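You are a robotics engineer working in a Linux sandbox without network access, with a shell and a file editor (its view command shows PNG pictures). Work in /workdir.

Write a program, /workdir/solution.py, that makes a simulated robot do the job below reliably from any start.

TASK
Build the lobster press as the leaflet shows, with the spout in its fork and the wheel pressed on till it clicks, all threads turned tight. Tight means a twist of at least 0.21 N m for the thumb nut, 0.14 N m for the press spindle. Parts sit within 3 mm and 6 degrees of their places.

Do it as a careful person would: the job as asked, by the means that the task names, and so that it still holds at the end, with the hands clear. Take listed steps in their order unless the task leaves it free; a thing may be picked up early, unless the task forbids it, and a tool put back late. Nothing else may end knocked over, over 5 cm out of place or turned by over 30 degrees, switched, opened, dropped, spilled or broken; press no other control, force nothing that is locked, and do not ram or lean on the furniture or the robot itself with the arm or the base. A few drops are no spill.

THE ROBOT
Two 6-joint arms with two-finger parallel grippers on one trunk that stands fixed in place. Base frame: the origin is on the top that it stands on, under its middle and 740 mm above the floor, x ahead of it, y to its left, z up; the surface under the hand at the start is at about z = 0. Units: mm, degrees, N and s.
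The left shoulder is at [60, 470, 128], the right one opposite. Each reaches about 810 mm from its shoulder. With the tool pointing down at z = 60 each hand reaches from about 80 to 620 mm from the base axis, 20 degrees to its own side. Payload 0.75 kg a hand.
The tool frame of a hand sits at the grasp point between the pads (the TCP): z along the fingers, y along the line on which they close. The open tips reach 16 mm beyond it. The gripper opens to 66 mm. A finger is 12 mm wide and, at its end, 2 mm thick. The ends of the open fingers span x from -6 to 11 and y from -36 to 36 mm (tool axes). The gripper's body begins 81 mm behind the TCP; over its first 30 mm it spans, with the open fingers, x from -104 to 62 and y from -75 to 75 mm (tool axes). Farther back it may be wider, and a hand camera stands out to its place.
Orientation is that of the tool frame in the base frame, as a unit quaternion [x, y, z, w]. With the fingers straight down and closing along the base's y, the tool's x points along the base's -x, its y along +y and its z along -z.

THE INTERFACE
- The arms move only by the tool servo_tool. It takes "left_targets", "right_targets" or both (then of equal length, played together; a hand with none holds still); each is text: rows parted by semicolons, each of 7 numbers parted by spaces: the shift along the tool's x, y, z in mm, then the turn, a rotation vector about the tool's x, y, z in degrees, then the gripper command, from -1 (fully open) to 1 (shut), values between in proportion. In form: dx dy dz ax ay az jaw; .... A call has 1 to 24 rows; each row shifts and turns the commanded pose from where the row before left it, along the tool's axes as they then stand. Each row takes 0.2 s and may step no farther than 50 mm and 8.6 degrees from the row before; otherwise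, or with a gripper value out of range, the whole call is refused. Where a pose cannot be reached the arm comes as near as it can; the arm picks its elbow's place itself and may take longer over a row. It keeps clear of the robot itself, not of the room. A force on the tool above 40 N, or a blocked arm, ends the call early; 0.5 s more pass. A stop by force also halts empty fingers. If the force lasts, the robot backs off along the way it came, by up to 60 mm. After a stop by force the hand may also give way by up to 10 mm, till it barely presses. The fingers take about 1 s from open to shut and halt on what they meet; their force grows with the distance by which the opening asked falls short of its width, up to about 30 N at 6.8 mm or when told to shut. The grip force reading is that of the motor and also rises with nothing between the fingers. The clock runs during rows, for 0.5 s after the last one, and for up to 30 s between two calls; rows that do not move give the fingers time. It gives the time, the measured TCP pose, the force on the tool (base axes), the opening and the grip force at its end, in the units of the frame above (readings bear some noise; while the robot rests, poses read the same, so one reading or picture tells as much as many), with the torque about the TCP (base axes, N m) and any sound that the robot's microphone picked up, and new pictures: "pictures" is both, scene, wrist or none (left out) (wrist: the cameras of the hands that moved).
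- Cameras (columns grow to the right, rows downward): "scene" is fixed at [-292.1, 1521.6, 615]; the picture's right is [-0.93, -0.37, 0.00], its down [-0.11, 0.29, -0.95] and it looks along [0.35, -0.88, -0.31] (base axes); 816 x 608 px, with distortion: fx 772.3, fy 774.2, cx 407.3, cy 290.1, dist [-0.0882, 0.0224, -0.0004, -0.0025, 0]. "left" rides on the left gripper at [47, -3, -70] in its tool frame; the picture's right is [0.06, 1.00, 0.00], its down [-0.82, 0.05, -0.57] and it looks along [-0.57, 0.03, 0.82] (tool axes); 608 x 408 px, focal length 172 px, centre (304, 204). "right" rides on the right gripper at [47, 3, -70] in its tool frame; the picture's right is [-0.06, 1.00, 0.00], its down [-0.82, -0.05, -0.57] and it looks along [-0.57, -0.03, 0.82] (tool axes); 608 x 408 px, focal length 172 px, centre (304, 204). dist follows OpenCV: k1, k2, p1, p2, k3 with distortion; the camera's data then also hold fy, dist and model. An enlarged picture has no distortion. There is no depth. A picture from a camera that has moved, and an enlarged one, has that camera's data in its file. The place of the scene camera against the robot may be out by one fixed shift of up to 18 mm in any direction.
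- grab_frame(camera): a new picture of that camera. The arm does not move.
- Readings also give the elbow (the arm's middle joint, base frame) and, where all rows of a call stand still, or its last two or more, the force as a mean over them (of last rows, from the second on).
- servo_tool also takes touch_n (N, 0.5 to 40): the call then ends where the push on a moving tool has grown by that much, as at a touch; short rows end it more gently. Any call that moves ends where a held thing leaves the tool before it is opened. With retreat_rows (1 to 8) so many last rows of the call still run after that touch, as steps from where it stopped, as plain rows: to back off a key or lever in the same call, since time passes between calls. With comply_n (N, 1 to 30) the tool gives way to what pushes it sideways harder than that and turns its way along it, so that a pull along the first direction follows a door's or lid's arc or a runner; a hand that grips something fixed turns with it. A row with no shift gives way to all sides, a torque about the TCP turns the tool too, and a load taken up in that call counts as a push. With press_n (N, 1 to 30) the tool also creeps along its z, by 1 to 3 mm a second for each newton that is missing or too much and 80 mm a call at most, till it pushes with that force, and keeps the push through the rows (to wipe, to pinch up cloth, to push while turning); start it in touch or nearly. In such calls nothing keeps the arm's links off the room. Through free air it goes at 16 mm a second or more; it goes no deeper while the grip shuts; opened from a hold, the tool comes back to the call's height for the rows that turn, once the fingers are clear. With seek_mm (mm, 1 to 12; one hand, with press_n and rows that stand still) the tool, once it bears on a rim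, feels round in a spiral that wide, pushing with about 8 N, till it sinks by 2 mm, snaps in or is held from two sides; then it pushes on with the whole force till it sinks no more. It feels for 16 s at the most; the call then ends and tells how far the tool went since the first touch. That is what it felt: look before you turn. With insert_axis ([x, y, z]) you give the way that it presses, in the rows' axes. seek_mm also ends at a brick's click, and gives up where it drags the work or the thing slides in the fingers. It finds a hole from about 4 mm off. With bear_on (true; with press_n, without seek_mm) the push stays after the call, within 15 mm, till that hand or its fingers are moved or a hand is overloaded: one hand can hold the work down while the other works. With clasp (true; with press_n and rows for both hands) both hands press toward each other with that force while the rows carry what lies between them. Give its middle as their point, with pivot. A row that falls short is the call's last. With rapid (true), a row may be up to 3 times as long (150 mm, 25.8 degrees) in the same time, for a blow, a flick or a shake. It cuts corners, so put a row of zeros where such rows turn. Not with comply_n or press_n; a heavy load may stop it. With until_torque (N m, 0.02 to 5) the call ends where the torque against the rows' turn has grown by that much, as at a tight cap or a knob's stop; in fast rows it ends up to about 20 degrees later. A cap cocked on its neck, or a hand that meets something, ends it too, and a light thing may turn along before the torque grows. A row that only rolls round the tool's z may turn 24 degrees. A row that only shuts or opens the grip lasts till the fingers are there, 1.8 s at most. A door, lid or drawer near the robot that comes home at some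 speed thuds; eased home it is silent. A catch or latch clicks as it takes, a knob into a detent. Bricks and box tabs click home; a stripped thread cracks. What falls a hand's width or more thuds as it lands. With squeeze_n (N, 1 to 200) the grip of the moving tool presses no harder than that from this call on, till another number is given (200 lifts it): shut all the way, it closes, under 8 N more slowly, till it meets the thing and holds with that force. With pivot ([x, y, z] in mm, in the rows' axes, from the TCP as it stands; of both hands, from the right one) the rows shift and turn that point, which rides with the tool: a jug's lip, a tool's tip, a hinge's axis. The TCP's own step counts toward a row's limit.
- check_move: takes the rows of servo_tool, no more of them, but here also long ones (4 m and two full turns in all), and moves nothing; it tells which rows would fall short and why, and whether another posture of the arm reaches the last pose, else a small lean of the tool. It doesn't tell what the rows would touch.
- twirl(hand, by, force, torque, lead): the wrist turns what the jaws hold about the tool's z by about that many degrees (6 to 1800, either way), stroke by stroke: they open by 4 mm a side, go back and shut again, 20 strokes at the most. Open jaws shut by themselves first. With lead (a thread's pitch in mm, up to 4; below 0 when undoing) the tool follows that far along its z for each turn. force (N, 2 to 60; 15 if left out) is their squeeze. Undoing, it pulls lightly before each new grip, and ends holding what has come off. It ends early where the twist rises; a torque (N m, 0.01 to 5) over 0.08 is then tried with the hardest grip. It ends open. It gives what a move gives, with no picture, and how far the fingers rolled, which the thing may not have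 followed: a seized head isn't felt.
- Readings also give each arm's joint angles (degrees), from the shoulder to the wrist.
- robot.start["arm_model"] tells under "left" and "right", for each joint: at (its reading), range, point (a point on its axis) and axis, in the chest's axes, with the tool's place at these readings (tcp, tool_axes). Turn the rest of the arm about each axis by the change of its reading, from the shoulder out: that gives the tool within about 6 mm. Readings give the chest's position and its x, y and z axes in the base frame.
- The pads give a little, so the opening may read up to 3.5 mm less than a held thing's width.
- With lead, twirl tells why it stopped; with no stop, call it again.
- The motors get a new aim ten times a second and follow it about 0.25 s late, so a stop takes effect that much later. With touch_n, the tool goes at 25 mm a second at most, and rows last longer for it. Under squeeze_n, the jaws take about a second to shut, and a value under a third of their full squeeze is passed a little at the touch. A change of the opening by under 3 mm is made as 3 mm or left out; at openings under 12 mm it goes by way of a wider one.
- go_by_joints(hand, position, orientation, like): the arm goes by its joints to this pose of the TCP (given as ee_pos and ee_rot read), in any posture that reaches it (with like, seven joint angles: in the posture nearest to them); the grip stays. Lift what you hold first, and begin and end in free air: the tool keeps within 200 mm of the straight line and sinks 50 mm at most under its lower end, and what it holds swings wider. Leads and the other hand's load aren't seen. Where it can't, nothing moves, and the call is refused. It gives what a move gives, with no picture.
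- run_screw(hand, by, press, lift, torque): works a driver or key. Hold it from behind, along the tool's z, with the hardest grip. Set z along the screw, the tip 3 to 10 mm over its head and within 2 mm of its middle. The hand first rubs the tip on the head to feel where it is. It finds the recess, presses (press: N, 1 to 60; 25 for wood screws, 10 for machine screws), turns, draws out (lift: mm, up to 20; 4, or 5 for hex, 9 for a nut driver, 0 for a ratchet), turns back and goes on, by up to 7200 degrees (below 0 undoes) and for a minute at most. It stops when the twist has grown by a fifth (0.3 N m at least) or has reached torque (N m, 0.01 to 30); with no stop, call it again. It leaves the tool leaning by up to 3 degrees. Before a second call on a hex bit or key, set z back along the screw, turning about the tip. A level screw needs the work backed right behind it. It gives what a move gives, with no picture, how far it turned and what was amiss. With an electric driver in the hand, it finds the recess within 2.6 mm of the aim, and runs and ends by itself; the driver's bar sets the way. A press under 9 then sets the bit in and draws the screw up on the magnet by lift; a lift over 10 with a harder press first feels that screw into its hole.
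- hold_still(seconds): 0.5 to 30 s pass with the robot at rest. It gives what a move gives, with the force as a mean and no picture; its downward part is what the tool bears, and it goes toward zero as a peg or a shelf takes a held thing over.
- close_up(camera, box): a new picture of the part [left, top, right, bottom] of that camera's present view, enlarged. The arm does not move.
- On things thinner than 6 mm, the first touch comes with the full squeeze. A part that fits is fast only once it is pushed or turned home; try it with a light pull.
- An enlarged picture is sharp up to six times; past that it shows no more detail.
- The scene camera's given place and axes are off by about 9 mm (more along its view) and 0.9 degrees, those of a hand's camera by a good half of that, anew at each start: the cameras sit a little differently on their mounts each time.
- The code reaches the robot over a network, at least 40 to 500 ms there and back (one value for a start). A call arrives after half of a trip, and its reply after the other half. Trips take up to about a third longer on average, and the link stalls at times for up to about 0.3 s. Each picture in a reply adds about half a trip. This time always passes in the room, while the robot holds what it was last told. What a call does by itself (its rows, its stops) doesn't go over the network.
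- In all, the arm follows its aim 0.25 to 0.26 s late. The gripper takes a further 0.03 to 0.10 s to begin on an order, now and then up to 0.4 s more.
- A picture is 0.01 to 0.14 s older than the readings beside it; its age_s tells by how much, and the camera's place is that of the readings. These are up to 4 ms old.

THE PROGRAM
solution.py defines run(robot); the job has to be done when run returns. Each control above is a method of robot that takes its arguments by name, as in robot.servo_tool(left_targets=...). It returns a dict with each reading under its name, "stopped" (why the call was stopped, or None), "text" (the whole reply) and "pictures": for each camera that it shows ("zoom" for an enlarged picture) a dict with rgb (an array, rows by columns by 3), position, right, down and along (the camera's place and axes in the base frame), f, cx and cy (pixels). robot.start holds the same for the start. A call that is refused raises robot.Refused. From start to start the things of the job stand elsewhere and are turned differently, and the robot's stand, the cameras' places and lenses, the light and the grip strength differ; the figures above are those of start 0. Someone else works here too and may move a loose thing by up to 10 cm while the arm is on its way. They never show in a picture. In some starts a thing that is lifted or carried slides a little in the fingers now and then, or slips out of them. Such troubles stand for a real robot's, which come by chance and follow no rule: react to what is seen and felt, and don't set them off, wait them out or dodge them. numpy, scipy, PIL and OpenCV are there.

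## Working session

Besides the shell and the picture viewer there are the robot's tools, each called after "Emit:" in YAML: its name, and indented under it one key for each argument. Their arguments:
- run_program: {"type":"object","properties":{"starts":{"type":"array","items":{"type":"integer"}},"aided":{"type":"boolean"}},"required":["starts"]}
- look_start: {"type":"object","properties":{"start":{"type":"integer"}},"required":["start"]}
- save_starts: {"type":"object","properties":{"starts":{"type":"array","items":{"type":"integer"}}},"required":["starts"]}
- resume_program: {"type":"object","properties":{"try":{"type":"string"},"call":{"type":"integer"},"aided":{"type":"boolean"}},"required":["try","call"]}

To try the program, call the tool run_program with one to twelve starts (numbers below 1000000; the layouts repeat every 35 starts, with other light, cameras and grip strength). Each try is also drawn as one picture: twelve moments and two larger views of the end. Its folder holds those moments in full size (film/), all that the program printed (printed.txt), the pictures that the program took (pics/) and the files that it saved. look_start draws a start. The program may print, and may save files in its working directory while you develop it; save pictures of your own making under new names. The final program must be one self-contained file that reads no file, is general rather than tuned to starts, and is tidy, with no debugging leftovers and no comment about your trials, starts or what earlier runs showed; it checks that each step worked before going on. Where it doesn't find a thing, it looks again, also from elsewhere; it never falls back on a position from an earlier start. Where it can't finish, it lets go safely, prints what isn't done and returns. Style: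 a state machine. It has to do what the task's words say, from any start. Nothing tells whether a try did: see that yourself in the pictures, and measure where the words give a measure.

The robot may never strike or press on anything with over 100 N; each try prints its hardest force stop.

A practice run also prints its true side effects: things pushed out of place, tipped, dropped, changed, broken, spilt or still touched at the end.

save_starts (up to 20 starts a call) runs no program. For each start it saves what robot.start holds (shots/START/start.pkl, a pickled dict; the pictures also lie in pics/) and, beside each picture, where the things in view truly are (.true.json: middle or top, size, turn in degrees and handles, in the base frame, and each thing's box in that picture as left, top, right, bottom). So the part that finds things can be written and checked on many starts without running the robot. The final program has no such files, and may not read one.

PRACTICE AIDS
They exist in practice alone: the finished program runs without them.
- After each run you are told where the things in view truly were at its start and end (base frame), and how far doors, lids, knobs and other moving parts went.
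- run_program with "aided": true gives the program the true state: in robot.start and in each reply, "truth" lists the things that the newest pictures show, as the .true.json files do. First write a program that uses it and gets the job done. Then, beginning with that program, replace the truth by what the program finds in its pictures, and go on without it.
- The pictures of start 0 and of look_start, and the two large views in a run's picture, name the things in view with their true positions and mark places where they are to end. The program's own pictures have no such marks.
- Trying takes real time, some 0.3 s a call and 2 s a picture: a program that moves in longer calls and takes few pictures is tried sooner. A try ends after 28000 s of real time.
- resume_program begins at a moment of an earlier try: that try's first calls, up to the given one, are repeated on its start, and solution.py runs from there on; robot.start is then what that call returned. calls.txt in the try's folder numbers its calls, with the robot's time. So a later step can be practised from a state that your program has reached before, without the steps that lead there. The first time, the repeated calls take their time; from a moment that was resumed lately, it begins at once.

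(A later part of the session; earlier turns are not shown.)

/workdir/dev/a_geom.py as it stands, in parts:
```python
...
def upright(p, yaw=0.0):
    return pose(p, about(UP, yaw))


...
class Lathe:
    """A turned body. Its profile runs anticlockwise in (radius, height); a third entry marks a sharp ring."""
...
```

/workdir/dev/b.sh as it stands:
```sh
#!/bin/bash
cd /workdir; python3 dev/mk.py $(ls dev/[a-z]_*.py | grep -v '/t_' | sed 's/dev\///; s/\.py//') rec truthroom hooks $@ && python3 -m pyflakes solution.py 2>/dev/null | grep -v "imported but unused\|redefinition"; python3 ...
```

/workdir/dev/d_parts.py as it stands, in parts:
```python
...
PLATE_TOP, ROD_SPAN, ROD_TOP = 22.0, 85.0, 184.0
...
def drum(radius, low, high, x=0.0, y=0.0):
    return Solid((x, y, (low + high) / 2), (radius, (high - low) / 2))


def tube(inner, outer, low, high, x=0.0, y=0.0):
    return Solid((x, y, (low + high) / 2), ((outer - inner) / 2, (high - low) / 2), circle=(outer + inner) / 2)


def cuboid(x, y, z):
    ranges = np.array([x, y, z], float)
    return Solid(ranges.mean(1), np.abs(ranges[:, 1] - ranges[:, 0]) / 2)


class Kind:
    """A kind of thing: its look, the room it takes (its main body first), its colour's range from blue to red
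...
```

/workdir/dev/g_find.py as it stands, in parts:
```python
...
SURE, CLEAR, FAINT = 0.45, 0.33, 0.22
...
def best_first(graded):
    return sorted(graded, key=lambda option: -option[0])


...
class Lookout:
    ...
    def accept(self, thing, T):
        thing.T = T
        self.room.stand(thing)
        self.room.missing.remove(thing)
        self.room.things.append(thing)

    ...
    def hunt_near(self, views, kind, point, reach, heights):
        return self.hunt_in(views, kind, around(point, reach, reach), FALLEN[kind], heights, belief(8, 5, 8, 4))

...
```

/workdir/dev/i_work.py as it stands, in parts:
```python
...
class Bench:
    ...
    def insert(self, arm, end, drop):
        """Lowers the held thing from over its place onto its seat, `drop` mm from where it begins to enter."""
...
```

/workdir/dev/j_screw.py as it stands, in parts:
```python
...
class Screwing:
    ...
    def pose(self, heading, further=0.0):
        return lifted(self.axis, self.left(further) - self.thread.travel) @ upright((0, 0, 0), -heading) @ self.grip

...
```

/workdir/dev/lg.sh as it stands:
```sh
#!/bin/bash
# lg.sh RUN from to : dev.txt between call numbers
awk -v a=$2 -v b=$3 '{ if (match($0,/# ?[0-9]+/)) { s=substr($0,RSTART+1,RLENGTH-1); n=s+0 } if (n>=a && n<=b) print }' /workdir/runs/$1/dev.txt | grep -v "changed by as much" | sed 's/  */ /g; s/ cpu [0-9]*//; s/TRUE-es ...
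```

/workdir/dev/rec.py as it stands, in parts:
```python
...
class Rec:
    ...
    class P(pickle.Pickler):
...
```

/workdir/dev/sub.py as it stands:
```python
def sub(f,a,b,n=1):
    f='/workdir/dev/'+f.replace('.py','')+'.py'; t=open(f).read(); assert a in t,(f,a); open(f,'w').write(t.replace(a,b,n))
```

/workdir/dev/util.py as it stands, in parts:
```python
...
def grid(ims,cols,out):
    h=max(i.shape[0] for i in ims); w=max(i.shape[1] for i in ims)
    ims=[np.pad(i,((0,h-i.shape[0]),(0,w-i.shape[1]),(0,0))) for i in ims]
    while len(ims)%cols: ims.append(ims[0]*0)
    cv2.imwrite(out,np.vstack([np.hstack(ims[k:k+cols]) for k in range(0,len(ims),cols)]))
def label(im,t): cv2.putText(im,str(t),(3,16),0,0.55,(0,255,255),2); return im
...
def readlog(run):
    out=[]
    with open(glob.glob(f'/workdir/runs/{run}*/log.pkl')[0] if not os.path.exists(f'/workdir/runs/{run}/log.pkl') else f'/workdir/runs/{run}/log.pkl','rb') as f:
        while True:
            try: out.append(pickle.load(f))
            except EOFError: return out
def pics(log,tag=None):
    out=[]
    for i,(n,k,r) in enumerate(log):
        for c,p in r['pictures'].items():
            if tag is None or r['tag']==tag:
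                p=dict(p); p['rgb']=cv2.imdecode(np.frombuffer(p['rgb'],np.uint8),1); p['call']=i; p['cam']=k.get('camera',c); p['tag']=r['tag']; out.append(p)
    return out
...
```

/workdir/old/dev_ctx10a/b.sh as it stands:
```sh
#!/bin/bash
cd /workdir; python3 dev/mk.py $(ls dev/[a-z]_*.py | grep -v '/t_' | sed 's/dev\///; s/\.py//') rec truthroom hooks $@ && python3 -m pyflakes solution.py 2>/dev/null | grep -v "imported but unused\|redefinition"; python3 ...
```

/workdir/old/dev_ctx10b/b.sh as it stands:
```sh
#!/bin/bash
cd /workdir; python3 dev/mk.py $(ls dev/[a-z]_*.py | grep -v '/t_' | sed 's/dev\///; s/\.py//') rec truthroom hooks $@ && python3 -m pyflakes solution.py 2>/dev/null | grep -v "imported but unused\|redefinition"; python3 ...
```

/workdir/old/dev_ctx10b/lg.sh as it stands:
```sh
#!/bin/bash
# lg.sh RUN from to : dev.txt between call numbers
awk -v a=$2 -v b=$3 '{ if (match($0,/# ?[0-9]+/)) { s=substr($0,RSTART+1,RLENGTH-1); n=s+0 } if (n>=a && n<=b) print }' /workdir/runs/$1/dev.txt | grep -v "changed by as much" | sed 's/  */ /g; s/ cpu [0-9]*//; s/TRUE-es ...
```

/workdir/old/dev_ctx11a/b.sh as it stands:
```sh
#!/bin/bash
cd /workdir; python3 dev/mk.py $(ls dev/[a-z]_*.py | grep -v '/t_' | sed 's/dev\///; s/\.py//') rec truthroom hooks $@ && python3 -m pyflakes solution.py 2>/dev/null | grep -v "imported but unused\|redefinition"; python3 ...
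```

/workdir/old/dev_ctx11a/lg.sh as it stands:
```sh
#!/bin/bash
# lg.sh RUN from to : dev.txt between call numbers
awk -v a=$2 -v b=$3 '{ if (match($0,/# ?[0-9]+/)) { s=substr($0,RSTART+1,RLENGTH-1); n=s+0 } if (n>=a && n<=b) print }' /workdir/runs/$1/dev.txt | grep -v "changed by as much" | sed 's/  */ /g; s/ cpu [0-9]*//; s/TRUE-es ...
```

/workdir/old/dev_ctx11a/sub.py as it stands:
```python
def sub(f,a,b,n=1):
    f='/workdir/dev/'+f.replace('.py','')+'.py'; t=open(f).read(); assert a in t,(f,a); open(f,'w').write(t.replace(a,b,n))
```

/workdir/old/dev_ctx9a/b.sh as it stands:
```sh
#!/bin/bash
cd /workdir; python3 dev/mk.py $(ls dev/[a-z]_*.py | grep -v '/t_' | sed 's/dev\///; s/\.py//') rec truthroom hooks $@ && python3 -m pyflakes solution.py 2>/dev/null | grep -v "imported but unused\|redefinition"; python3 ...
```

```bash
cd /workdir; dev/lg.sh 042_start37 385 470 170 | head -60; cat > /tmp/d.py <<'E'
import sys,re,time; sys.path.insert(0,'/workdir/dev')
from state import *
run='042_start37'; log=readlog(run); P={p['call']:p for p in pics(log)}
grid([label(P[n]['rgb'][:,:,::-1].copy(),n) for n in (395,397,399,415,417,419)],3,'/workdir/v/a.png')
E
python3 /tmp/d.py
```

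```text
 #385 lower left 0.8 [-0.1 -0.4 0.8 -0.8 -0.6 0.4] F [-0.5 -0.2 -3.4] w 39.4
 #386 in hand w 39.4 share 0.92/202 moved [0.1 -0.0 -0.1 -0.0 -0.1 0.2] T [ 2. -1.8 -0.6] tilt 1/1
FASTEN yoke #386 t 712
CHECK yoke #389 t 718
 #390 register share 0.88/258 [0. 0.7 0.1]
 #390 seated True share 0.90/270 grade 0.70 [0.1 1.3 0.0 0.4 -0.2 0.1] T [ 2.5 -0.2 0. ] tilt 0/0
CHOOSE nut #390 t 718
 route 4.0 right open 40.0 via [370. -20.] lean 0->0
 route 11.0 right open 40.0 via [330. -20.] lean 0->0
TAKE nut #390 t 718
 ! recheck the nut is not where it was
!! TROUBLE #393 take: the nut is not where it was
RECOVER nut #393 t 734
CHOOSE nut #393 t 734
FIND nut #393 t 734
 #395 hunt nut 0.49 [ 279. -130. 13.] t6 | 0.03 [ 293. -151. 18.] t0 T [ 2.6 -2.5 5.4] tilt 0/6
 #395 hunt nut 0.43 [ 278. -127. 17.] t85 | 0.35 [ 276. -130. 19.] t89 T [ 4.1 -4.9 0.6] tilt 0/85
 #395 hunt nut 0.30 [ 280. -130. 16.] t127 | 0.28 [ 279. -129. 16.] t126 T [ 1.8 -2.2 1.6] tilt 0/127
 #399 hunt nut 0.46 [ 280. -130. 13.] t0 | 0.00 [240. -90. 13.] t1 T [ 2. -1.8 4.9] tilt 0/0
 #399 hunt nut 0.31 [ 280. -132. 18.] t87 | 0.30 [ 280. -129. 14.] t89 T [ 2.1 -0.4 0.3] tilt 0/87
 #399 hunt nut 0.34 [ 280. -129. 14.] t126 | 0.33 [ 283. -130. 10.] t126 T [ 1.5 -3.1 4.2] tilt 0/126
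CHOOSE nut #399 t 749
 route 11.0 right open 40.0 via [330. -20.] lean 0->0
 route 4.2 right open 40.0 via [370. -20.] lean 0->0
TAKE nut #399 t 749
 #401 recheck share 0.67/72 grade 0.62 T [ 1.4 -0.3 0.8] tilt 0/0
 #408 in hand w 26.1 share 0.72/80 moved [-1.1 -0.3 0.3 0.1 -0.0 -0.0] T [ 1.8 -0.5 1.7] tilt 0/0
SET_DOWN nut #408 t 771
 FORCED DROP nut row 3 from z 103 w 0.0
!! TROUBLE #410 set_down: forced drop
RECOVER nut #410 t 775
CHOOSE nut #413 t 782
FIND nut #413 t 782
 #415 hunt nut 0.45 [ 288. -123. 18.] t2 | 0.45 [ 285. -126. 38.] t3 T [0.4 0. 0.4] tilt 0/2
 #415 hunt nut 0.29 [ 284. -125. 19.] t86 | 0.29 [ 284. -127. 37.] t86 T [ 4.3 2.2 -1.1] tilt 0/86
 #415 hunt nut 0.35 [ 287. -130. 16.] t124 | 0.34 [ 289. -126. 16.] t126 T [0.6 6.9 2. ] tilt 0/124
 #419 hunt nut 0.48 [ 285. -122. 15.] t1 | 0.00 [281. -96. 21.] t2 T [ 3. -1. 3.3] tilt 0/1
 #419 hunt nut 0.34 [ 282. -123. 14.] t92 | 0.32 [ 287. -129. 12.] t102 T [ 6.5 -0.4 3.8] tilt 0/92
 #419 hunt nut 0.38 [ 287. -121. 13.] t130 | 0.36 [ 288. -123. 13.] t128 T [ 1.4 -2.4 5. ] tilt 0/130
CHOOSE nut #419 t 795
 route 11.0 right open 40.0 via [330. -20.] lean 0->0
 route 4.1 right open 40.0 via [370. -20.] lean 0->0
TAKE nut #419 t 795
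 #421 recheck share 0.65/72 grade 0.56 T [ 1.7 -0.1 0.8] tilt 0/0
 #430 in hand w 27.0 share 0.85/85 moved [-1.2 -0.4 2.0 0.1 -0.0 0.0] T [ 2.6 -0.3 1.6] tilt 1/0
SET_DOWN nut #430 t 820
 #432 in hand w 27.0 share 0.81/86 moved [0.1 -0.0 -0.1 0.1 -0.1 -0.0] T [ 1.7 -0.8 1.2] tilt 1/0
CHOOSE nut #439 t 837
 route 16.0 right open 40.0 via [310. -20.] lean 0->0
 route 1.4 left open 40.0 direct lean 0->0
TAKE nut #439 t 837
 #442 recheck share 0.77/95 grade 0.69 T [ 0.8 -0.6 1.7] tilt 0/0
 #457 in hand w 27.0 share 0.72/85 moved [-0.9 0.4 1.5 0.0 0.1 -0.0] T [ 1.8 -1.2 1.2] tilt 1/1
CARRY nut #457 t 869
 #459 in hand w 27.0 share 0.82/85 moved [0.1 -0.0 -0.1 -0.0 0.1 -0.0] T [ 2.2 -0.5 2.4] tilt 0/1
 #460 register share 0.85/237 [-0.5 -0.1 -0.3]
 #465 lower left -2.6 [0.2 0.1 -2.6 -0.5 -0.3 0.2] F [ 0. -0.3 -0.6] w 27.0
FASTEN nut #465 t 881
 # 466 STOP stopped in row 4 (left hand): the torque grew by the amount asked; the commanded pose is now the measured one
```

View /workdir/v/a.png

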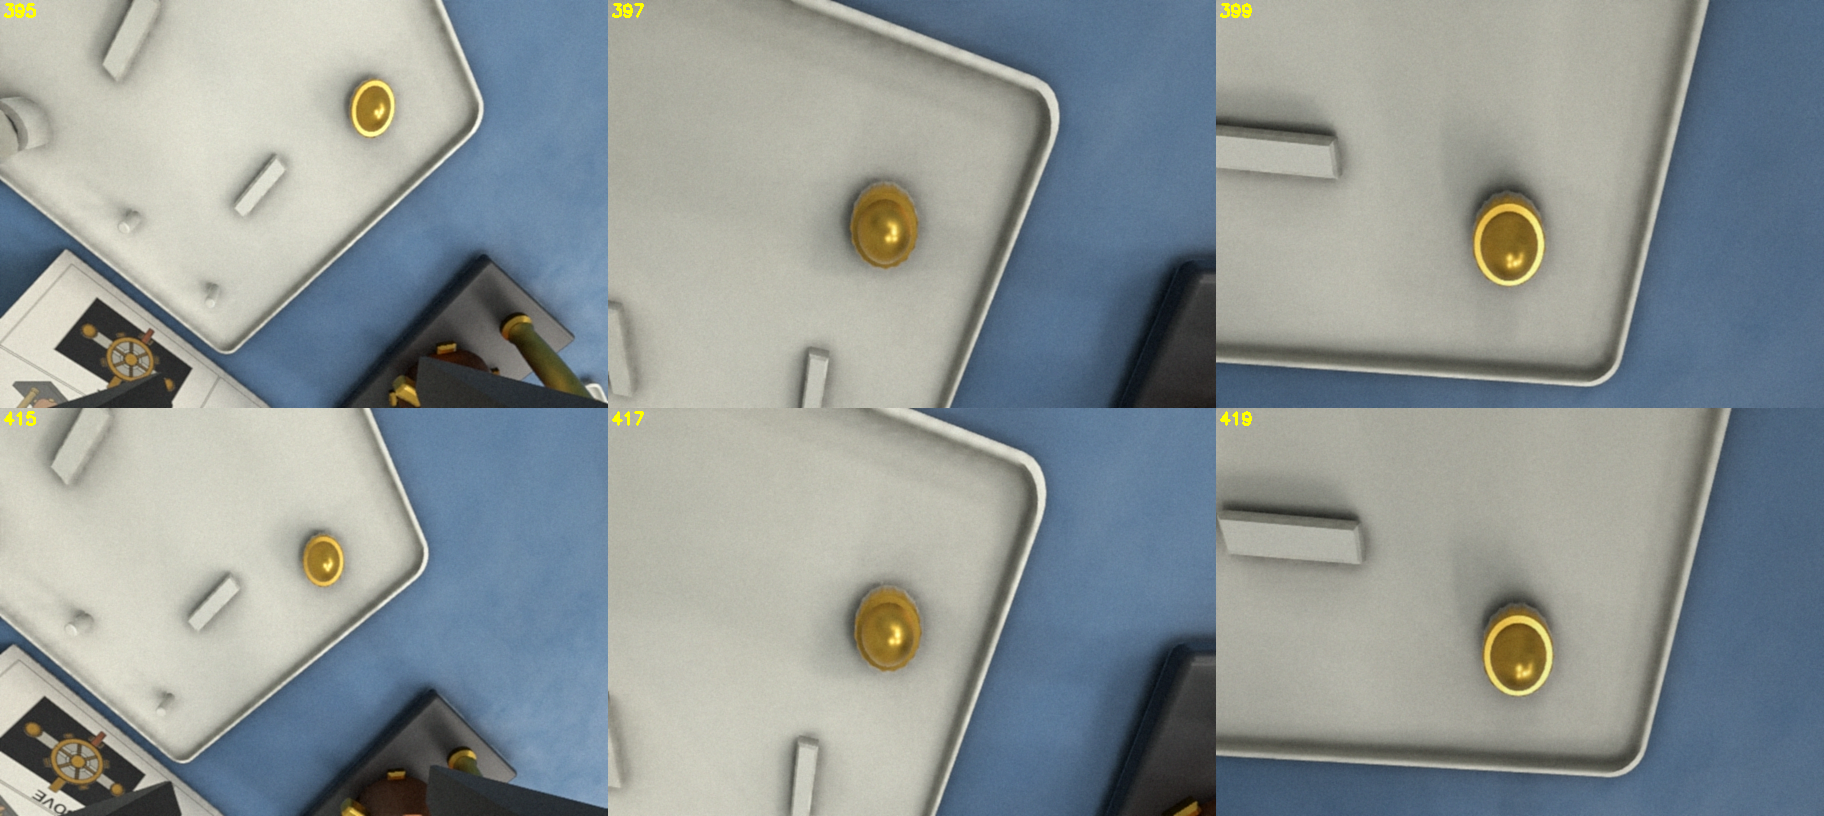

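```bash
cd /workdir; python3 - <<'E'
import sys; sys.path.insert(0,'dev')
from sub import sub
sub('g_find',"""        \"\"\"Looks closely from two sides for a missing thing near a point; tells whether it is there.\"\"\"""",
"""        \"\"\"Looks closely from two sides for a missing thing near a point; tells whether it is there. In doubt, it is
        taken to stand upright.\"\"\"""")
sub('g_find',"""        for mark, found in self.hunt_near(views, thing.kind, point, 40, heights)[:1]:
            if mark > CLEAR:
                self.accept(thing, found.T)
        return thing in self.room.things
""","""        found = [(mark + 0.08 * (lead.tilt < 25), lead)
                 for mark, lead in self.hunt_near(views, thing.kind, point, 40, heights) if mark > CLEAR]
        if found:
            self.accept(thing, best_first(found)[0][1].T)
        return bool(found)
""")
sub('d_parts',"""    solids = [cuboid((-110, 110), (-66, 66), (0, PLATE_TOP)), tube(47, 56, 0, 32), cuboid((-14, 14), (-62, -50), (0, 42))]
    return Kind("base", [plate, *lugs, *fork, *(Lathe(rod, pose((x, 0, 0))) for x in ends)],
                solids + [drum(4, 0, ROD_TOP, x) for x in ends], period=360)""",
"""    solids = [cuboid((-110, 110), (-66, 66), (0, PLATE_TOP)), tube(47, 56, 0, 32),
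              cuboid((-14, 14), (-62, -50), (0, 42)), *(drum(4, 0, ROD_TOP, x) for x in ends)]
    return Kind("base", [plate, *lugs, *fork, *(Lathe(rod, pose((x, 0, 0))) for x in ends)], solids, period=360)""")
E
awk 'length>120{print FILENAME": "FNR}' dev/[a-k]_*.py; dev/b.sh x1; cd /tmp; (timeout 500 python3 /workdir/dev/fake.py 1 2>&1 | tail -3) & (mkdir -p /tmp/f2; cd /tmp/f2; timeout 500 python3 /workdir/dev/fake.py 3 2>&1 | tail -3); wait
```

```text
The press is built.
END #464 t 981 cpu 15

The press is built.
END #482 t 987 cpu 16
```

```bash
cd /workdir; rm -rf old/dev_ctx12a; mkdir -p old/dev_ctx12a; cp dev/[a-k]_*.py old/dev_ctx12a/; dev/b.sh x1; tail -3 solution.py | cut -c1-100
```

```text
STOP=lambda job,name:job.robot.t>3500 or job.failures>9
```

Emit:
run_program:
  starts: [70,75,87,97,98,99,78,79,83,92,72,96]
  aided: true

```text
start 70: the program ran to its end; ended at 1396 s after 689 calls; force stops 0; side effects: none; picture: runs/045_start70/film.png
truly, at the start (base frame, mm): press base middle [272.0, 55.0, 92.0], turned 161.0 degrees; juice pot middle [267.0, 390.0, 36.0], turned -80.0 degrees; shell basket middle [279.0, 267.0, 46.0], turned -91.0 degrees; plunger middle [440.0, 385.0, 25.0], turned -91.0 degrees; column middle [453.0, -125.0, 72.0], turned -90.0 degrees; column middle [453.0, -200.0, 72.0], turned -90.0 degrees; yoke middle [368.0, -200.0, 25.0], turned -90.0 degrees; thumb nut middle [293.0, -305.0, 18.0], turned -49.0 degrees; thumb nut middle [277.0, -197.0, 18.0], turned 88.0 degrees; press spindle middle [418.0, -318.0, 19.0], turned -100.0 degrees; hand wheel middle [402.0, 261.0, 19.0], turned -174.0 degrees; peg drainer middle [363.0, -200.0, 17.0], turned -90.0 degrees; pot tray middle [351.0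, 327.0, 8.0], turned -91.0 degrees; lobster press leaflet middle [615.0, -12.0, 133.0], turned -89.0 degrees
truly, at the end (base frame, mm): press base middle [272.0, 55.0, 92.0], turned 161.0 degrees; juice pot middle [274.0, 59.0, 53.0], turned 161.0 degrees; shell basket middle [273.0, 58.0, 68.0], turned -108.0 degrees; plunger middle [273.0, 56.0, 111.0], turned 66.0 degrees; column middle [192.0, 84.0, 90.0], turned 25.0 degrees; column middle [353.0, 28.0, 90.0], turned -83.0 degrees; yoke middle [273.0, 56.0, 168.0], turned 161.0 degrees; thumb nut middle [353.0, 27.0, 185.0], turned -70.0 degrees; thumb nut middle [192.0, 83.0, 185.0], turned 24.0 degrees; press spindle middle [273.0, 56.0, 173.0], turned -68.0 degrees; hand wheel middle [273.0, 56.0, 213.0], turned 40.0 degrees; pot tray middle [350.0, 328.0, 8.0], turned -91.0 degrees; napkin middle [310.0, 641.0, 16.0], its own corners [[349.0, 653.0, 1.0], [399.0, 598.0, 15.0], [298.0, 469.0, 1.0], [214.0, 746.0, 1.0]], 37% lying open; peg drainer middle [365.0, -200.0, 17.0], turned -90.0 degrees
check: the basket does not show on its seat
check: the basket does not show on its seat
set_down: a part slipped out of the right hand
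The press is built.

start 75: the program ran to its end; ended at 1391 s after 600 calls; force stops 0; side effects: none; picture: runs/045_start75/film.png
truly, at the start (base frame, mm): press base middle [308.0, 120.0, 92.0], turned -1.0 degrees; juice pot middle [325.0, 395.0, 35.0], turned -90.0 degrees; shell basket middle [293.0, 278.0, 46.0], turned -90.0 degrees; plunger middle [451.0, 400.0, 25.0], turned -90.0 degrees; column middle [456.0, -117.0, 72.0], turned -89.0 degrees; column middle [457.0, -192.0, 72.0], turned -89.0 degrees; yoke middle [354.0, -78.0, 24.0], turned 68.0 degrees; thumb nut middle [214.0, -188.0, 14.0], turned 51.0 degrees; thumb nut middle [293.0, -277.0, 18.0], turned 171.0 degrees; press spindle middle [491.0, -242.0, 19.0], turned -63.0 degrees; hand wheel middle [431.0, 282.0, 19.0], turned -90.0 degrees; pot tray middle [363.0, 340.0, 8.0], turned -90.0 degrees; lobster press leaflet middle [623.0, 130.0, 133.0], turned -91.0 degrees; peg drainer middle [368.0, -194.0, 17.0], turned -89.0 degrees
truly, at the end (base frame, mm): press base middle [308.0, 120.0, 92.0], turned -1.0 degrees; juice pot middle [308.0, 118.0, 53.0], turned -1.0 degrees; shell basket middle [307.0, 120.0, 68.0], turned -54.0 degrees; plunger middle [308.0, 121.0, 111.0], turned -91.0 degrees; column middle [223.0, 123.0, 90.0], turned 22.0 degrees; column middle [393.0, 119.0, 90.0], turned -105.0 degrees; yoke middle [308.0, 121.0, 168.0], turned 179.0 degrees; thumb nut middle [393.0, 118.0, 185.0], turned -157.0 degrees; thumb nut middle [223.0, 122.0, 185.0], turned 69.0 degrees; press spindle middle [308.0, 121.0, 173.0], turned -74.0 degrees; hand wheel middle [308.0, 121.0, 213.0], turned -31.0 degrees; pot tray middle [363.0, 340.0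, 8.0], turned -90.0 degrees; napkin middle [310.0, 641.0, 16.0], its own corners [[349.0, 653.0, 1.0], [399.0, 598.0, 15.0], [298.0, 469.0, 1.0], [213.0, 746.0, 1.0]], 37% lying open; peg drainer middle [367.0, -195.0, 17.0], turned -89.0 degrees
The press is built.

start 87: the program ran to its end; ended at 1478 s after 713 calls; force stops 0; side effects: none; picture: runs/045_start87/film.png
truly, at the start (base frame, mm): press base middle [361.0, 64.0, 92.0], turned -154.0 degrees; juice pot middle [312.0, 378.0, 35.0], turned -86.0 degrees; shell basket middle [276.0, 241.0, 46.0], turned 100.0 degrees; plunger middle [437.0, 392.0, 25.0], turned -86.0 degrees; column middle [453.0, -125.0, 72.0], turned -90.0 degrees; column middle [453.0, -200.0, 72.0], turned -90.0 degrees; yoke middle [368.0, -200.0, 25.0], turned -90.0 degrees; thumb nut middle [304.0, -200.0, 18.0], turned -166.0 degrees; thumb nut middle [250.0, -265.0, 18.0], turned -112.0 degrees; press spindle middle [299.0, -128.0, 19.0], turned -99.0 degrees; hand wheel middle [426.0, 273.0, 19.0], turned -86.0 degrees; peg drainer middle [363.0, -200.0, 17.0], turned -90.0 degrees; pot tray middle [354.0, 326.0, 8.0], turned -86.0 degrees; lobster press leaflet middle [619.0, 153.0, 133.0], turned -89.0 degrees
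truly, at the end (base frame, mm): press base middle [361.0, 64.0, 92.0], turned -154.0 degrees; juice pot middle [360.0, 66.0, 53.0], turned -154.0 degrees; shell basket middle [361.0, 64.0, 68.0], turned 168.0 degrees; plunger middle [361.0, 64.0, 111.0], turned 75.0 degrees; column middle [438.0, 100.0, 90.0], turned 99.0 degrees; column middle [284.0, 27.0, 90.0], turned -65.0 degrees; yoke middle [361.0, 64.0, 168.0], turned -155.0 degrees; thumb nut middle [437.0, 100.0, 185.0], turned -70.0 degrees; thumb nut middle [284.0, 27.0, 185.0], turned 112.0 degrees; press spindle middle [361.0, 64.0, 173.0], turned -54.0 degrees; hand wheel middle [361.0, 64.0, 213.0], turned 115.0 degrees; pot tray middle [356.0, 326.0, 8.0], turned -85.0 degrees; napkin middle [310.0, 641.0, 16.0], its own corners [[349.0, 653.0, 1.0], [399.0, 598.0, 15.0], [298.0, 469.0, 1.0], [214.0, 746.0, 1.0]], 37% lying open; peg drainer middle [362.0, -201.0, 17.0], turned -90.0 degrees; lobster press leaflet middle [619.0, 153.0, 133.0], turned -89.0 degrees
carry: a part slipped out of the left hand
carry: a part slipped out of the left hand
The press is built.

start 97: the program ran to its end; ended at 1356 s after 644 calls; force stops 0; side effects: none; picture: runs/045_start97/film.png
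truly, at the start (base frame, mm): press base middle [295.0, 56.0, 92.0], turned -93.0 degrees; juice pot middle [302.0, 376.0, 35.0], turned -84.0 degrees; shell basket middle [289.0, 249.0, 46.0], turned -43.0 degrees; plunger middle [427.0, 395.0, 25.0], turned -84.0 degrees; column middle [450.0, -131.0, 72.0], turned -90.0 degrees; column middle [450.0, -206.0, 72.0], turned -90.0 degrees; yoke middle [379.0, -178.0, 25.0], turned 97.0 degrees; thumb nut middle [243.0, -172.0, 18.0], turned -90.0 degrees; thumb nut middle [268.0, -276.0, 18.0], turned 175.0 degrees; press spindle middle [291.0, -104.0, 19.0], turned -163.0 degrees; hand wheel middle [426.0, 255.0, 19.0], turned -117.0 degrees; peg drainer middle [360.0, -205.0, 17.0], turned -90.0 degrees; pot tray middle [346.0, 326.0, 8.0], turned -84.0 degrees; lobster press leaflet middle [613.0, 53.0, 133.0], turned -91.0 degrees
truly, at the end (base frame, mm): press base middle [295.0, 56.0, 92.0], turned -93.0 degrees; juice pot middle [293.0, 57.0, 53.0], turned -92.0 degrees; shell basket middle [295.0, 56.0, 68.0], turned -114.0 degrees; plunger middle [296.0, 56.0, 111.0], turned -176.0 degrees; column middle [299.0, 141.0, 90.0], turned 66.0 degrees; column middle [291.0, -28.0, 90.0], turned 50.0 degrees; yoke middle [295.0, 57.0, 168.0], turned -93.0 degrees; thumb nut middle [299.0, 141.0, 185.0], turned -48.0 degrees; thumb nut middle [291.0, -29.0, 185.0], turned -62.0 degrees; press spindle middle [295.0, 57.0, 173.0], turned -66.0 degrees; hand wheel middle [295.0, 57.0, 213.0], turned 117.0 degrees; pot tray middle [346.0, 326.0, 8.0], turned -84.0 degrees; napkin middle [310.0, 641.0, 16.0], its own corners [[349.0, 653.0, 1.0], [399.0, 598.0, 15.0], [298.0, 469.0, 1.0], [214.0, 746.0, 1.0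]], 37% lying open; peg drainer middle [359.0, -205.0, 17.0], turned -91.0 degrees
check: the basket does not show on its seat
take: the column is not where it was
take: the column is not where it was
The press is built.

start 98: the program ran to its end; ended at 1354 s after 725 calls; force stops 0; side effects: none; picture: runs/045_start98/film.png
truly, at the start (base frame, mm): press base middle [346.0, 58.0, 92.0], turned -10.0 degrees; juice pot middle [305.0, 380.0, 35.0], turned -85.0 degrees; shell basket middle [284.0, 261.0, 46.0], turned -85.0 degrees; plunger middle [429.0, 397.0, 25.0], turned -85.0 degrees; column middle [454.0, -107.0, 72.0], turned -89.0 degrees; column middle [455.0, -182.0, 72.0], turned -89.0 degrees; yoke middle [370.0, -183.0, 25.0], turned -89.0 degrees; thumb nut middle [257.0, -130.0, 18.0], turned 139.0 degrees; thumb nut middle [310.0, -217.0, 18.0], turned 33.0 degrees; press spindle middle [409.0, -365.0, 15.0], turned 103.0 degrees; hand wheel middle [421.0, 278.0, 19.0], turned -85.0 degrees; peg drainer middle [365.0, -183.0, 17.0], turned -89.0 degrees; pot tray middle [347.0, 329.0, 8.0], turned -85.0 degrees; lobster press leaflet middle [628.0, 94.0, 133.0], turned -88.0 degrees
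truly, at the end (base frame, mm): press base middle [346.0, 58.0, 92.0], turned -10.0 degrees; juice pot middle [346.0, 57.0, 53.0], turned -9.0 degrees; shell basket middle [346.0, 58.0, 68.0], turned -3.0 degrees; plunger middle [346.0, 57.0, 111.0], turned 10.0 degrees; column middle [263.0, 73.0, 90.0], turned 5.0 degrees; column middle [430.0, 44.0, 90.0], turned -121.0 degrees; yoke middle [346.0, 59.0, 168.0], turned -10.0 degrees; thumb nut middle [262.0, 72.0, 185.0], turned 43.0 degrees; thumb nut middle [430.0, 44.0, 185.0], turned 171.0 degrees; press spindle middle [346.0, 59.0, 173.0], turned -73.0 degrees; hand wheel middle [346.0, 58.0, 213.0], turned -101.0 degrees; pot tray middle [346.0, 330.0, 8.0], turned -85.0 degrees; napkin middle [310.0, 641.0, 16.0], its own corners [[349.0, 653.0, 1.0], [399.0, 598.0, 15.0], [298.0, 469.0, 1.0], [213.0, 746.0, 1.0]], 37% lying open; peg drainer middle [365.0, -180.0, 17.0], turned -90.0 degrees
check: the basket does not show on its seat
The press is built.

start 99: the program ran to its end; ended at 1315 s after 660 calls; force stops 0; side effects: none; picture: runs/045_start99/film.png
truly, at the start (base frame, mm): press base middle [240.0, 74.0, 92.0], turned -41.0 degrees; juice pot middle [325.0, 395.0, 35.0], turned -90.0 degrees; shell basket middle [307.0, 273.0, 46.0], turned 38.0 degrees; plunger middle [451.0, 400.0, 25.0], turned -90.0 degrees; column middle [453.0, -125.0, 72.0], turned -90.0 degrees; column middle [453.0, -200.0, 72.0], turned -90.0 degrees; yoke middle [368.0, -200.0, 25.0], turned -90.0 degrees; thumb nut middle [467.0, -308.0, 18.0], turned 150.0 degrees; thumb nut middle [297.0, -230.0, 18.0], turned -151.0 degrees; press spindle middle [438.0, -246.0, 19.0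], turned 15.0 degrees; hand wheel middle [458.0, 279.0, 19.0], turned 90.0 degrees; pot tray middle [363.0, 340.0, 8.0], turned -90.0 degrees; peg drainer middle [363.0, -200.0, 17.0], turned -90.0 degrees; lobster press leaflet middle [628.0, 106.0, 133.0], turned -89.0 degrees
truly, at the end (base frame, mm): press base middle [240.0, 74.0, 92.0], turned -41.0 degrees; juice pot middle [239.0, 73.0, 53.0], turned -41.0 degrees; shell basket middle [240.0, 75.0, 68.0], turned 77.0 degrees; plunger middle [239.0, 74.0, 111.0], turned -69.0 degrees; column middle [176.0, 130.0, 90.0], turned 5.0 degrees; column middle [305.0, 19.0, 90.0], turned -55.0 degrees; yoke middle [240.0, 74.0, 168.0], turned 140.0 degrees; thumb nut middle [176.0, 129.0, 185.0], turned -24.0 degrees; thumb nut middle [305.0, 19.0, 185.0], turned 70.0 degrees; press spindle middle [240.0, 74.0, 173.0], turned -67.0 degrees; hand wheel middle [240.0, 74.0, 213.0], turned 140.0 degrees; pot tray middle [363.0, 340.0, 8.0], turned -90.0 degrees; napkin middle [310.0, 641.0, 16.0], its own corners [[349.0, 653.0, 1.0], [399.0, 598.0, 15.0], [298.0, 469.0, 1.0], [214.0, 746.0, 1.0]], 37% lying open; peg drainer middle [363.0, -200.0, 17.0], turned -90.0 degrees
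check: the basket does not show on its seat
The press is built.

start 78: the program ran to its end; ended at 1152 s after 586 calls; force stops 0; side effects: none; picture: runs/045_start78/film.png
truly, at the start (base frame, mm): press base middle [248.0, 65.0, 92.0], turned -96.0 degrees; juice pot middle [303.0, 381.0, 35.0], turned -89.0 degrees; shell basket middle [272.0, 264.0, 46.0], turned -89.0 degrees; plunger middle [428.0, 387.0, 25.0], turned -89.0 degrees; column middle [453.0, -132.0, 72.0], turned -90.0 degrees; column middle [453.0, -207.0, 72.0], turned -90.0 degrees; yoke middle [368.0, -206.0, 25.0], turned -90.0 degrees; thumb nut middle [404.0, -62.0, 14.0], turned 73.0 degrees; thumb nut middle [271.0, -158.0, 18.0], turned 72.0 degrees; press spindle middle [332.0, -339.0, 17.0], turned -58.0 degrees; hand wheel middle [395.0, 260.0, 19.0], turned 115.0 degrees; peg drainer middle [363.0, -207.0, 17.0], turned -90.0 degrees; pot tray middle [341.0, 327.0, 8.0], turned -89.0 degrees; lobster press leaflet middle [614.0, 69.0, 133.0], turned -90.0 degrees
truly, at the end (base frame, mm): press base middle [248.0, 65.0, 92.0], turned -97.0 degrees; juice pot middle [245.0, 67.0, 53.0], turned -97.0 degrees; shell basket middle [248.0, 65.0, 68.0], turned -126.0 degrees; plunger middle [248.0, 64.0, 111.0], turned -66.0 degrees; column middle [257.0, 149.0, 90.0], turned -14.0 degrees; column middle [238.0, -19.0, 90.0], turned -73.0 degrees; yoke middle [248.0, 66.0, 168.0], turned 84.0 degrees; thumb nut middle [257.0, 150.0, 185.0], turned -62.0 degrees; thumb nut middle [238.0, -19.0, 185.0], turned -55.0 degrees; press spindle middle [248.0, 66.0, 173.0], turned -83.0 degrees; hand wheel middle [248.0, 66.0, 213.0], turned -157.0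 degrees; pot tray middle [341.0, 327.0, 8.0], turned -89.0 degrees; napkin middle [310.0, 641.0, 16.0], its own corners [[349.0, 653.0, 1.0], [399.0, 598.0, 15.0], [298.0, 469.0, 1.0], [214.0, 746.0, 1.0]], 37% lying open; peg drainer middle [363.0, -207.0, 17.0], turned -90.0 degrees
The press is built.

start 79: the program ran to its end; ended at 1560 s after 746 calls; force stops 0; side effects: none; picture: runs/045_start79/film.png
truly, at the start (base frame, mm): press base middle [356.0, 52.0, 92.0], turned 171.0 degrees; juice pot middle [302.0, 369.0, 35.0], turned -90.0 degrees; shell basket middle [271.0, 252.0, 46.0], turned -90.0 degrees; plunger middle [433.0, 398.0, 25.0], turned 94.0 degrees; column middle [454.0, -116.0, 72.0], turned -87.0 degrees; column middle [457.0, -191.0, 72.0], turned -87.0 degrees; yoke middle [373.0, -196.0, 25.0], turned -87.0 degrees; thumb nut middle [253.0, -182.0, 18.0], turned 60.0 degrees; thumb nut middle [305.0, -198.0, 18.0], turned 96.0 degrees; press spindle middle [477.0, -255.0, 19.0], turned -172.0 degrees; hand wheel middle [427.0, 235.0, 19.0], turned 148.0 degrees; peg drainer middle [368.0, -196.0, 17.0], turned -87.0 degrees; pot tray middle [341.0, 315.0, 8.0], turned -90.0 degrees; lobster press leaflet middle [627.0, 72.0, 133.0], turned -89.0 degrees
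truly, at the end (base frame, mm): press base middle [356.0, 52.0, 92.0], turned 171.0 degrees; juice pot middle [357.0, 54.0, 53.0], turned 170.0 degrees; shell basket middle [356.0, 52.0, 68.0], turned -12.0 degrees; plunger middle [356.0, 53.0, 111.0], turned -73.0 degrees; column middle [273.0, 66.0, 90.0], turned 16.0 degrees; column middle [440.0, 39.0, 90.0], turned -96.0 degrees; yoke middle [356.0, 53.0, 168.0], turned 171.0 degrees; thumb nut middle [272.0, 65.0, 185.0], turned 19.0 degrees; thumb nut middle [440.0, 39.0, 185.0], turned -78.0 degrees; press spindle middle [356.0, 53.0, 173.0], turned -152.0 degrees; hand wheel middle [356.0, 53.0, 213.0], turned 81.0 degrees; pot tray middle [341.0, 315.0, 8.0], turned -90.0 degrees; napkin middle [310.0, 641.0, 16.0], its own corners [[349.0, 653.0, 1.0], [399.0, 598.0, 15.0], [298.0, 469.0, 1.0], [214.0, 746.0, 1.0]], 37% lying open; peg drainer middle [367.0, -196.0, 17.0], turned -87.0 degrees
carry: the plunger does not come to rest on its seat
take: the spindle is not where it was
take: a part slipped out of the left hand
The press is built.

start 83: the program ran to its end; ended at 1312 s after 745 calls; force stops 1, the hardest at 40 N; side effects: none; picture: runs/045_start83/film.png
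truly, at the start (base frame, mm): press base middle [357.0, 52.0, 92.0], turned -26.0 degrees; juice pot middle [313.0, 367.0, 35.0], turned -84.0 degrees; shell basket middle [293.0, 248.0, 46.0], turned -84.0 degrees; plunger middle [438.0, 385.0, 25.0], turned -84.0 degrees; column middle [453.0, -125.0, 72.0], turned -90.0 degrees; column middle [453.0, -200.0, 72.0], turned -90.0 degrees; yoke middle [369.0, -285.0, 24.0], turned -83.0 degrees; thumb nut middle [289.0, -282.0, 18.0], turned -33.0 degrees; thumb nut middle [214.0, -213.0, 14.0], turned 47.0 degrees; press spindle middle [307.0, -116.0, 19.0], turned -37.0 degrees; hand wheel middle [430.0, 241.0, 19.0], turned -70.0 degrees; peg drainer middle [363.0, -200.0, 17.0], turned -90.0 degrees; pot tray middle [356.0, 316.0, 8.0], turned -84.0 degrees; lobster press leaflet middle [616.0, 80.0, 133.0], turned -90.0 degrees
truly, at the end (base frame, mm): press base middle [357.0, 52.0, 92.0], turned -26.0 degrees; juice pot middle [355.0, 49.0, 53.0], turned -27.0 degrees; shell basket middle [357.0, 52.0, 68.0], turned -5.0 degrees; plunger middle [357.0, 52.0, 111.0], turned 10.0 degrees; column middle [434.0, 15.0, 90.0], turned -7.0 degrees; column middle [281.0, 89.0, 90.0], turned 4.0 degrees; yoke middle [357.0, 52.0, 168.0], turned -26.0 degrees; thumb nut middle [281.0, 90.0, 185.0], turned -73.0 degrees; thumb nut middle [433.0, 14.0, 185.0], turned 102.0 degrees; press spindle middle [357.0, 52.0, 173.0], turned -171.0 degrees; hand wheel middle [357.0, 52.0, 213.0], turned -175.0 degrees; pot tray middle [356.0, 316.0, 8.0], turned -84.0 degrees; napkin middle [310.0, 641.0, 16.0], its own corners [[349.0, 653.0, 1.0], [399.0, 598.0, 15.0], [298.0, 469.0, 1.0], [214.0, 746.0, 1.0]], 37%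 lying open; peg drainer middle [362.0, -201.0, 17.0], turned -90.0 degrees
take: the spindle is not where it was
The press is built.

start 92: the program ran to its end; ended at 1221 s after 711 calls; force stops 0; side effects: none; picture: runs/045_start92/film.png
truly, at the start (base frame, mm): press base middle [361.0, 54.0, 92.0], turned 24.0 degrees; juice pot middle [321.0, 389.0, 35.0], turned -86.0 degrees; shell basket middle [298.0, 270.0, 46.0], turned -86.0 degrees; plunger middle [446.0, 403.0, 25.0], turned -86.0 degrees; column middle [456.0, -131.0, 72.0], turned -89.0 degrees; column middle [457.0, -206.0, 72.0], turned -89.0 degrees; yoke middle [382.0, -326.0, 24.0], turned -93.0 degrees; thumb nut middle [309.0, -185.0, 18.0], turned -67.0 degrees; thumb nut middle [304.0, -272.0, 18.0], turned 145.0 degrees; press spindle middle [486.0, -291.0, 19.0], turned 145.0 degrees; hand wheel middle [435.0, 284.0, 19.0], turned -86.0 degrees; peg drainer middle [367.0, -207.0, 17.0], turned -89.0 degrees; lobster press leaflet middle [629.0, 45.0, 133.0], turned -92.0 degrees; pot tray middle [363.0, 337.0, 8.0], turned -86.0 degrees
truly, at the end (base frame, mm): press base middle [361.0, 54.0, 92.0], turned 24.0 degrees; juice pot middle [363.0, 50.0, 53.0], turned 24.0 degrees; shell basket middle [360.0, 54.0, 68.0], turned -2.0 degrees; plunger middle [361.0, 55.0, 111.0], turned 75.0 degrees; column middle [438.0, 88.0, 90.0], turned 76.0 degrees; column middle [284.0, 20.0, 90.0], turned -59.0 degrees; yoke middle [361.0, 53.0, 168.0], turned 24.0 degrees; thumb nut middle [439.0, 88.0, 185.0], turned 111.0 degrees; thumb nut middle [284.0, 19.0, 185.0], turned 9.0 degrees; press spindle middle [361.0, 53.0, 173.0], turned -118.0 degrees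; hand wheel middle [361.0, 53.0, 213.0], turned 24.0 degrees; pot tray middle [363.0, 337.0, 8.0], turned -86.0 degrees; napkin middle [310.0, 641.0, 16.0], its own corners [[349.0, 653.0, 1.0], [399.0, 598.0, 15.0], [298.0, 469.0, 1.0], [214.0, 746.0, 1.0]], 37% lying open; peg drainer middle [371.0, -203.0, 17.0], turned -89.0 degrees
take: the nut is not where it was
carry: the right arm finds no clear way
carry: the right arm finds no clear way
carry: the right arm finds no clear way
The press is built.

start 72: the program ran to its end; ended at 1402 s after 701 calls; force stops 0; side effects: none; picture: runs/045_start72/film.png
truly, at the start (base frame, mm): press base middle [355.0, 94.0, 92.0], turned -166.0 degrees; juice pot middle [322.0, 388.0, 35.0], turned -89.0 degrees; shell basket middle [282.0, 260.0, 46.0], turned 124.0 degrees; plunger middle [447.0, 396.0, 25.0], turned -89.0 degrees; column middle [453.0, -125.0, 72.0], turned -90.0 degrees; column middle [453.0, -200.0, 72.0], turned -90.0 degrees; yoke middle [371.0, -263.0, 25.0], turned 112.0 degrees; thumb nut middle [337.0, -128.0, 18.0], turned -5.0 degrees; thumb nut middle [246.0, -305.0, 18.0], turned 93.0 degrees; press spindle middle [453.0, -275.0, 44.0], turned -90.0 degrees; hand wheel middle [460.0, 260.0, 20.0], turned -89.0 degrees; peg drainer middle [363.0, -200.0, 17.0], turned -90.0 degrees; pot tray middle [361.0, 334.0, 8.0], turned -89.0 degrees; lobster press leaflet middle [613.0, -17.0, 133.0], turned -90.0 degrees
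truly, at the end (base frame, mm): press base middle [355.0, 94.0, 92.0], turned -166.0 degrees; juice pot middle [354.0, 96.0, 53.0], turned -166.0 degrees; shell basket middle [354.0, 94.0, 68.0], turned -178.0 degrees; plunger middle [354.0, 95.0, 111.0], turned 105.0 degrees; column middle [437.0, 114.0, 90.0], turned 126.0 degrees; column middle [273.0, 74.0, 90.0], turned 36.0 degrees; yoke middle [354.0, 94.0, 168.0], turned -166.0 degrees; thumb nut middle [272.0, 73.0, 185.0], turned 144.0 degrees; thumb nut middle [437.0, 114.0, 185.0], turned 136.0 degrees; press spindle middle [354.0, 94.0, 173.0], turned -79.0 degrees; hand wheel middle [354.0, 93.0, 213.0], turned -165.0 degrees; pot tray middle [361.0, 334.0, 8.0], turned -89.0 degrees; napkin middle [310.0, 641.0, 16.0], its own corners [[349.0, 653.0, 1.0], [399.0, 598.0, 15.0], [298.0, 469.0, 1.0], [214.0, 746.0, 1.0]], 37% lying open; peg drainer middle [364.0, -200.0, 17.0], turned -90.0 degrees
take: the yoke is not where it was
The press is built.

start 96: the program ran to its end; ended at 1245 s after 648 calls; force stops 0; side effects: none; picture: runs/045_start96/film.png
truly, at the start (base frame, mm): press base middle [342.0, 60.0, 92.0], turned 168.0 degrees; juice pot middle [301.0, 371.0, 35.0], turned -87.0 degrees; shell basket middle [276.0, 253.0, 46.0], turned -87.0 degrees; plunger middle [427.0, 383.0, 25.0], turned -87.0 degrees; column middle [456.0, -103.0, 72.0], turned -88.0 degrees; column middle [459.0, -178.0, 72.0], turned -88.0 degrees; yoke middle [385.0, -319.0, 22.0], turned 53.0 degrees; thumb nut middle [352.0, -75.0, 18.0], turned 13.0 degrees; thumb nut middle [260.0, -287.0, 18.0], turned -2.0 degrees; press spindle middle [209.0, -157.0, 16.0], turned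 179.0 degrees; hand wheel middle [413.0, 265.0, 19.0], turned -87.0 degrees; pot tray middle [342.0, 319.0, 8.0], turned -87.0 degrees; peg drainer middle [369.0, -181.0, 17.0], turned -88.0 degrees; lobster press leaflet middle [624.0, 93.0, 133.0], turned -89.0 degrees
truly, at the end (base frame, mm): press base middle [342.0, 60.0, 92.0], turned 168.0 degrees; juice pot middle [343.0, 63.0, 53.0], turned 168.0 degrees; shell basket middle [343.0, 60.0, 68.0], turned -39.0 degrees; plunger middle [343.0, 60.0, 111.0], turned 82.0 degrees; column middle [260.0, 78.0, 90.0], turned 5.0 degrees; column middle [426.0, 43.0, 90.0], turned -100.0 degrees; yoke middle [343.0, 61.0, 168.0], turned 168.0 degrees; thumb nut middle [259.0, 78.0, 185.0], turned -22.0 degrees; thumb nut middle [426.0, 43.0, 185.0], turned 78.0 degrees; press spindle middle [343.0, 61.0, 173.0], turned -67.0 degrees; hand wheel middle [343.0, 61.0, 213.0], turned -161.0 degrees; pot tray middle [342.0, 319.0, 8.0], turned -87.0 degrees; napkin middle [310.0, 641.0, 16.0], its own corners [[349.0, 653.0, 1.0], [399.0, 598.0, 15.0], [298.0, 469.0, 1.0], [214.0, 746.0, 1.0]], 37% lying open; peg drainer middle [369.0, -181.0, 17.0], turned -88.0 degrees
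The press is built.
```

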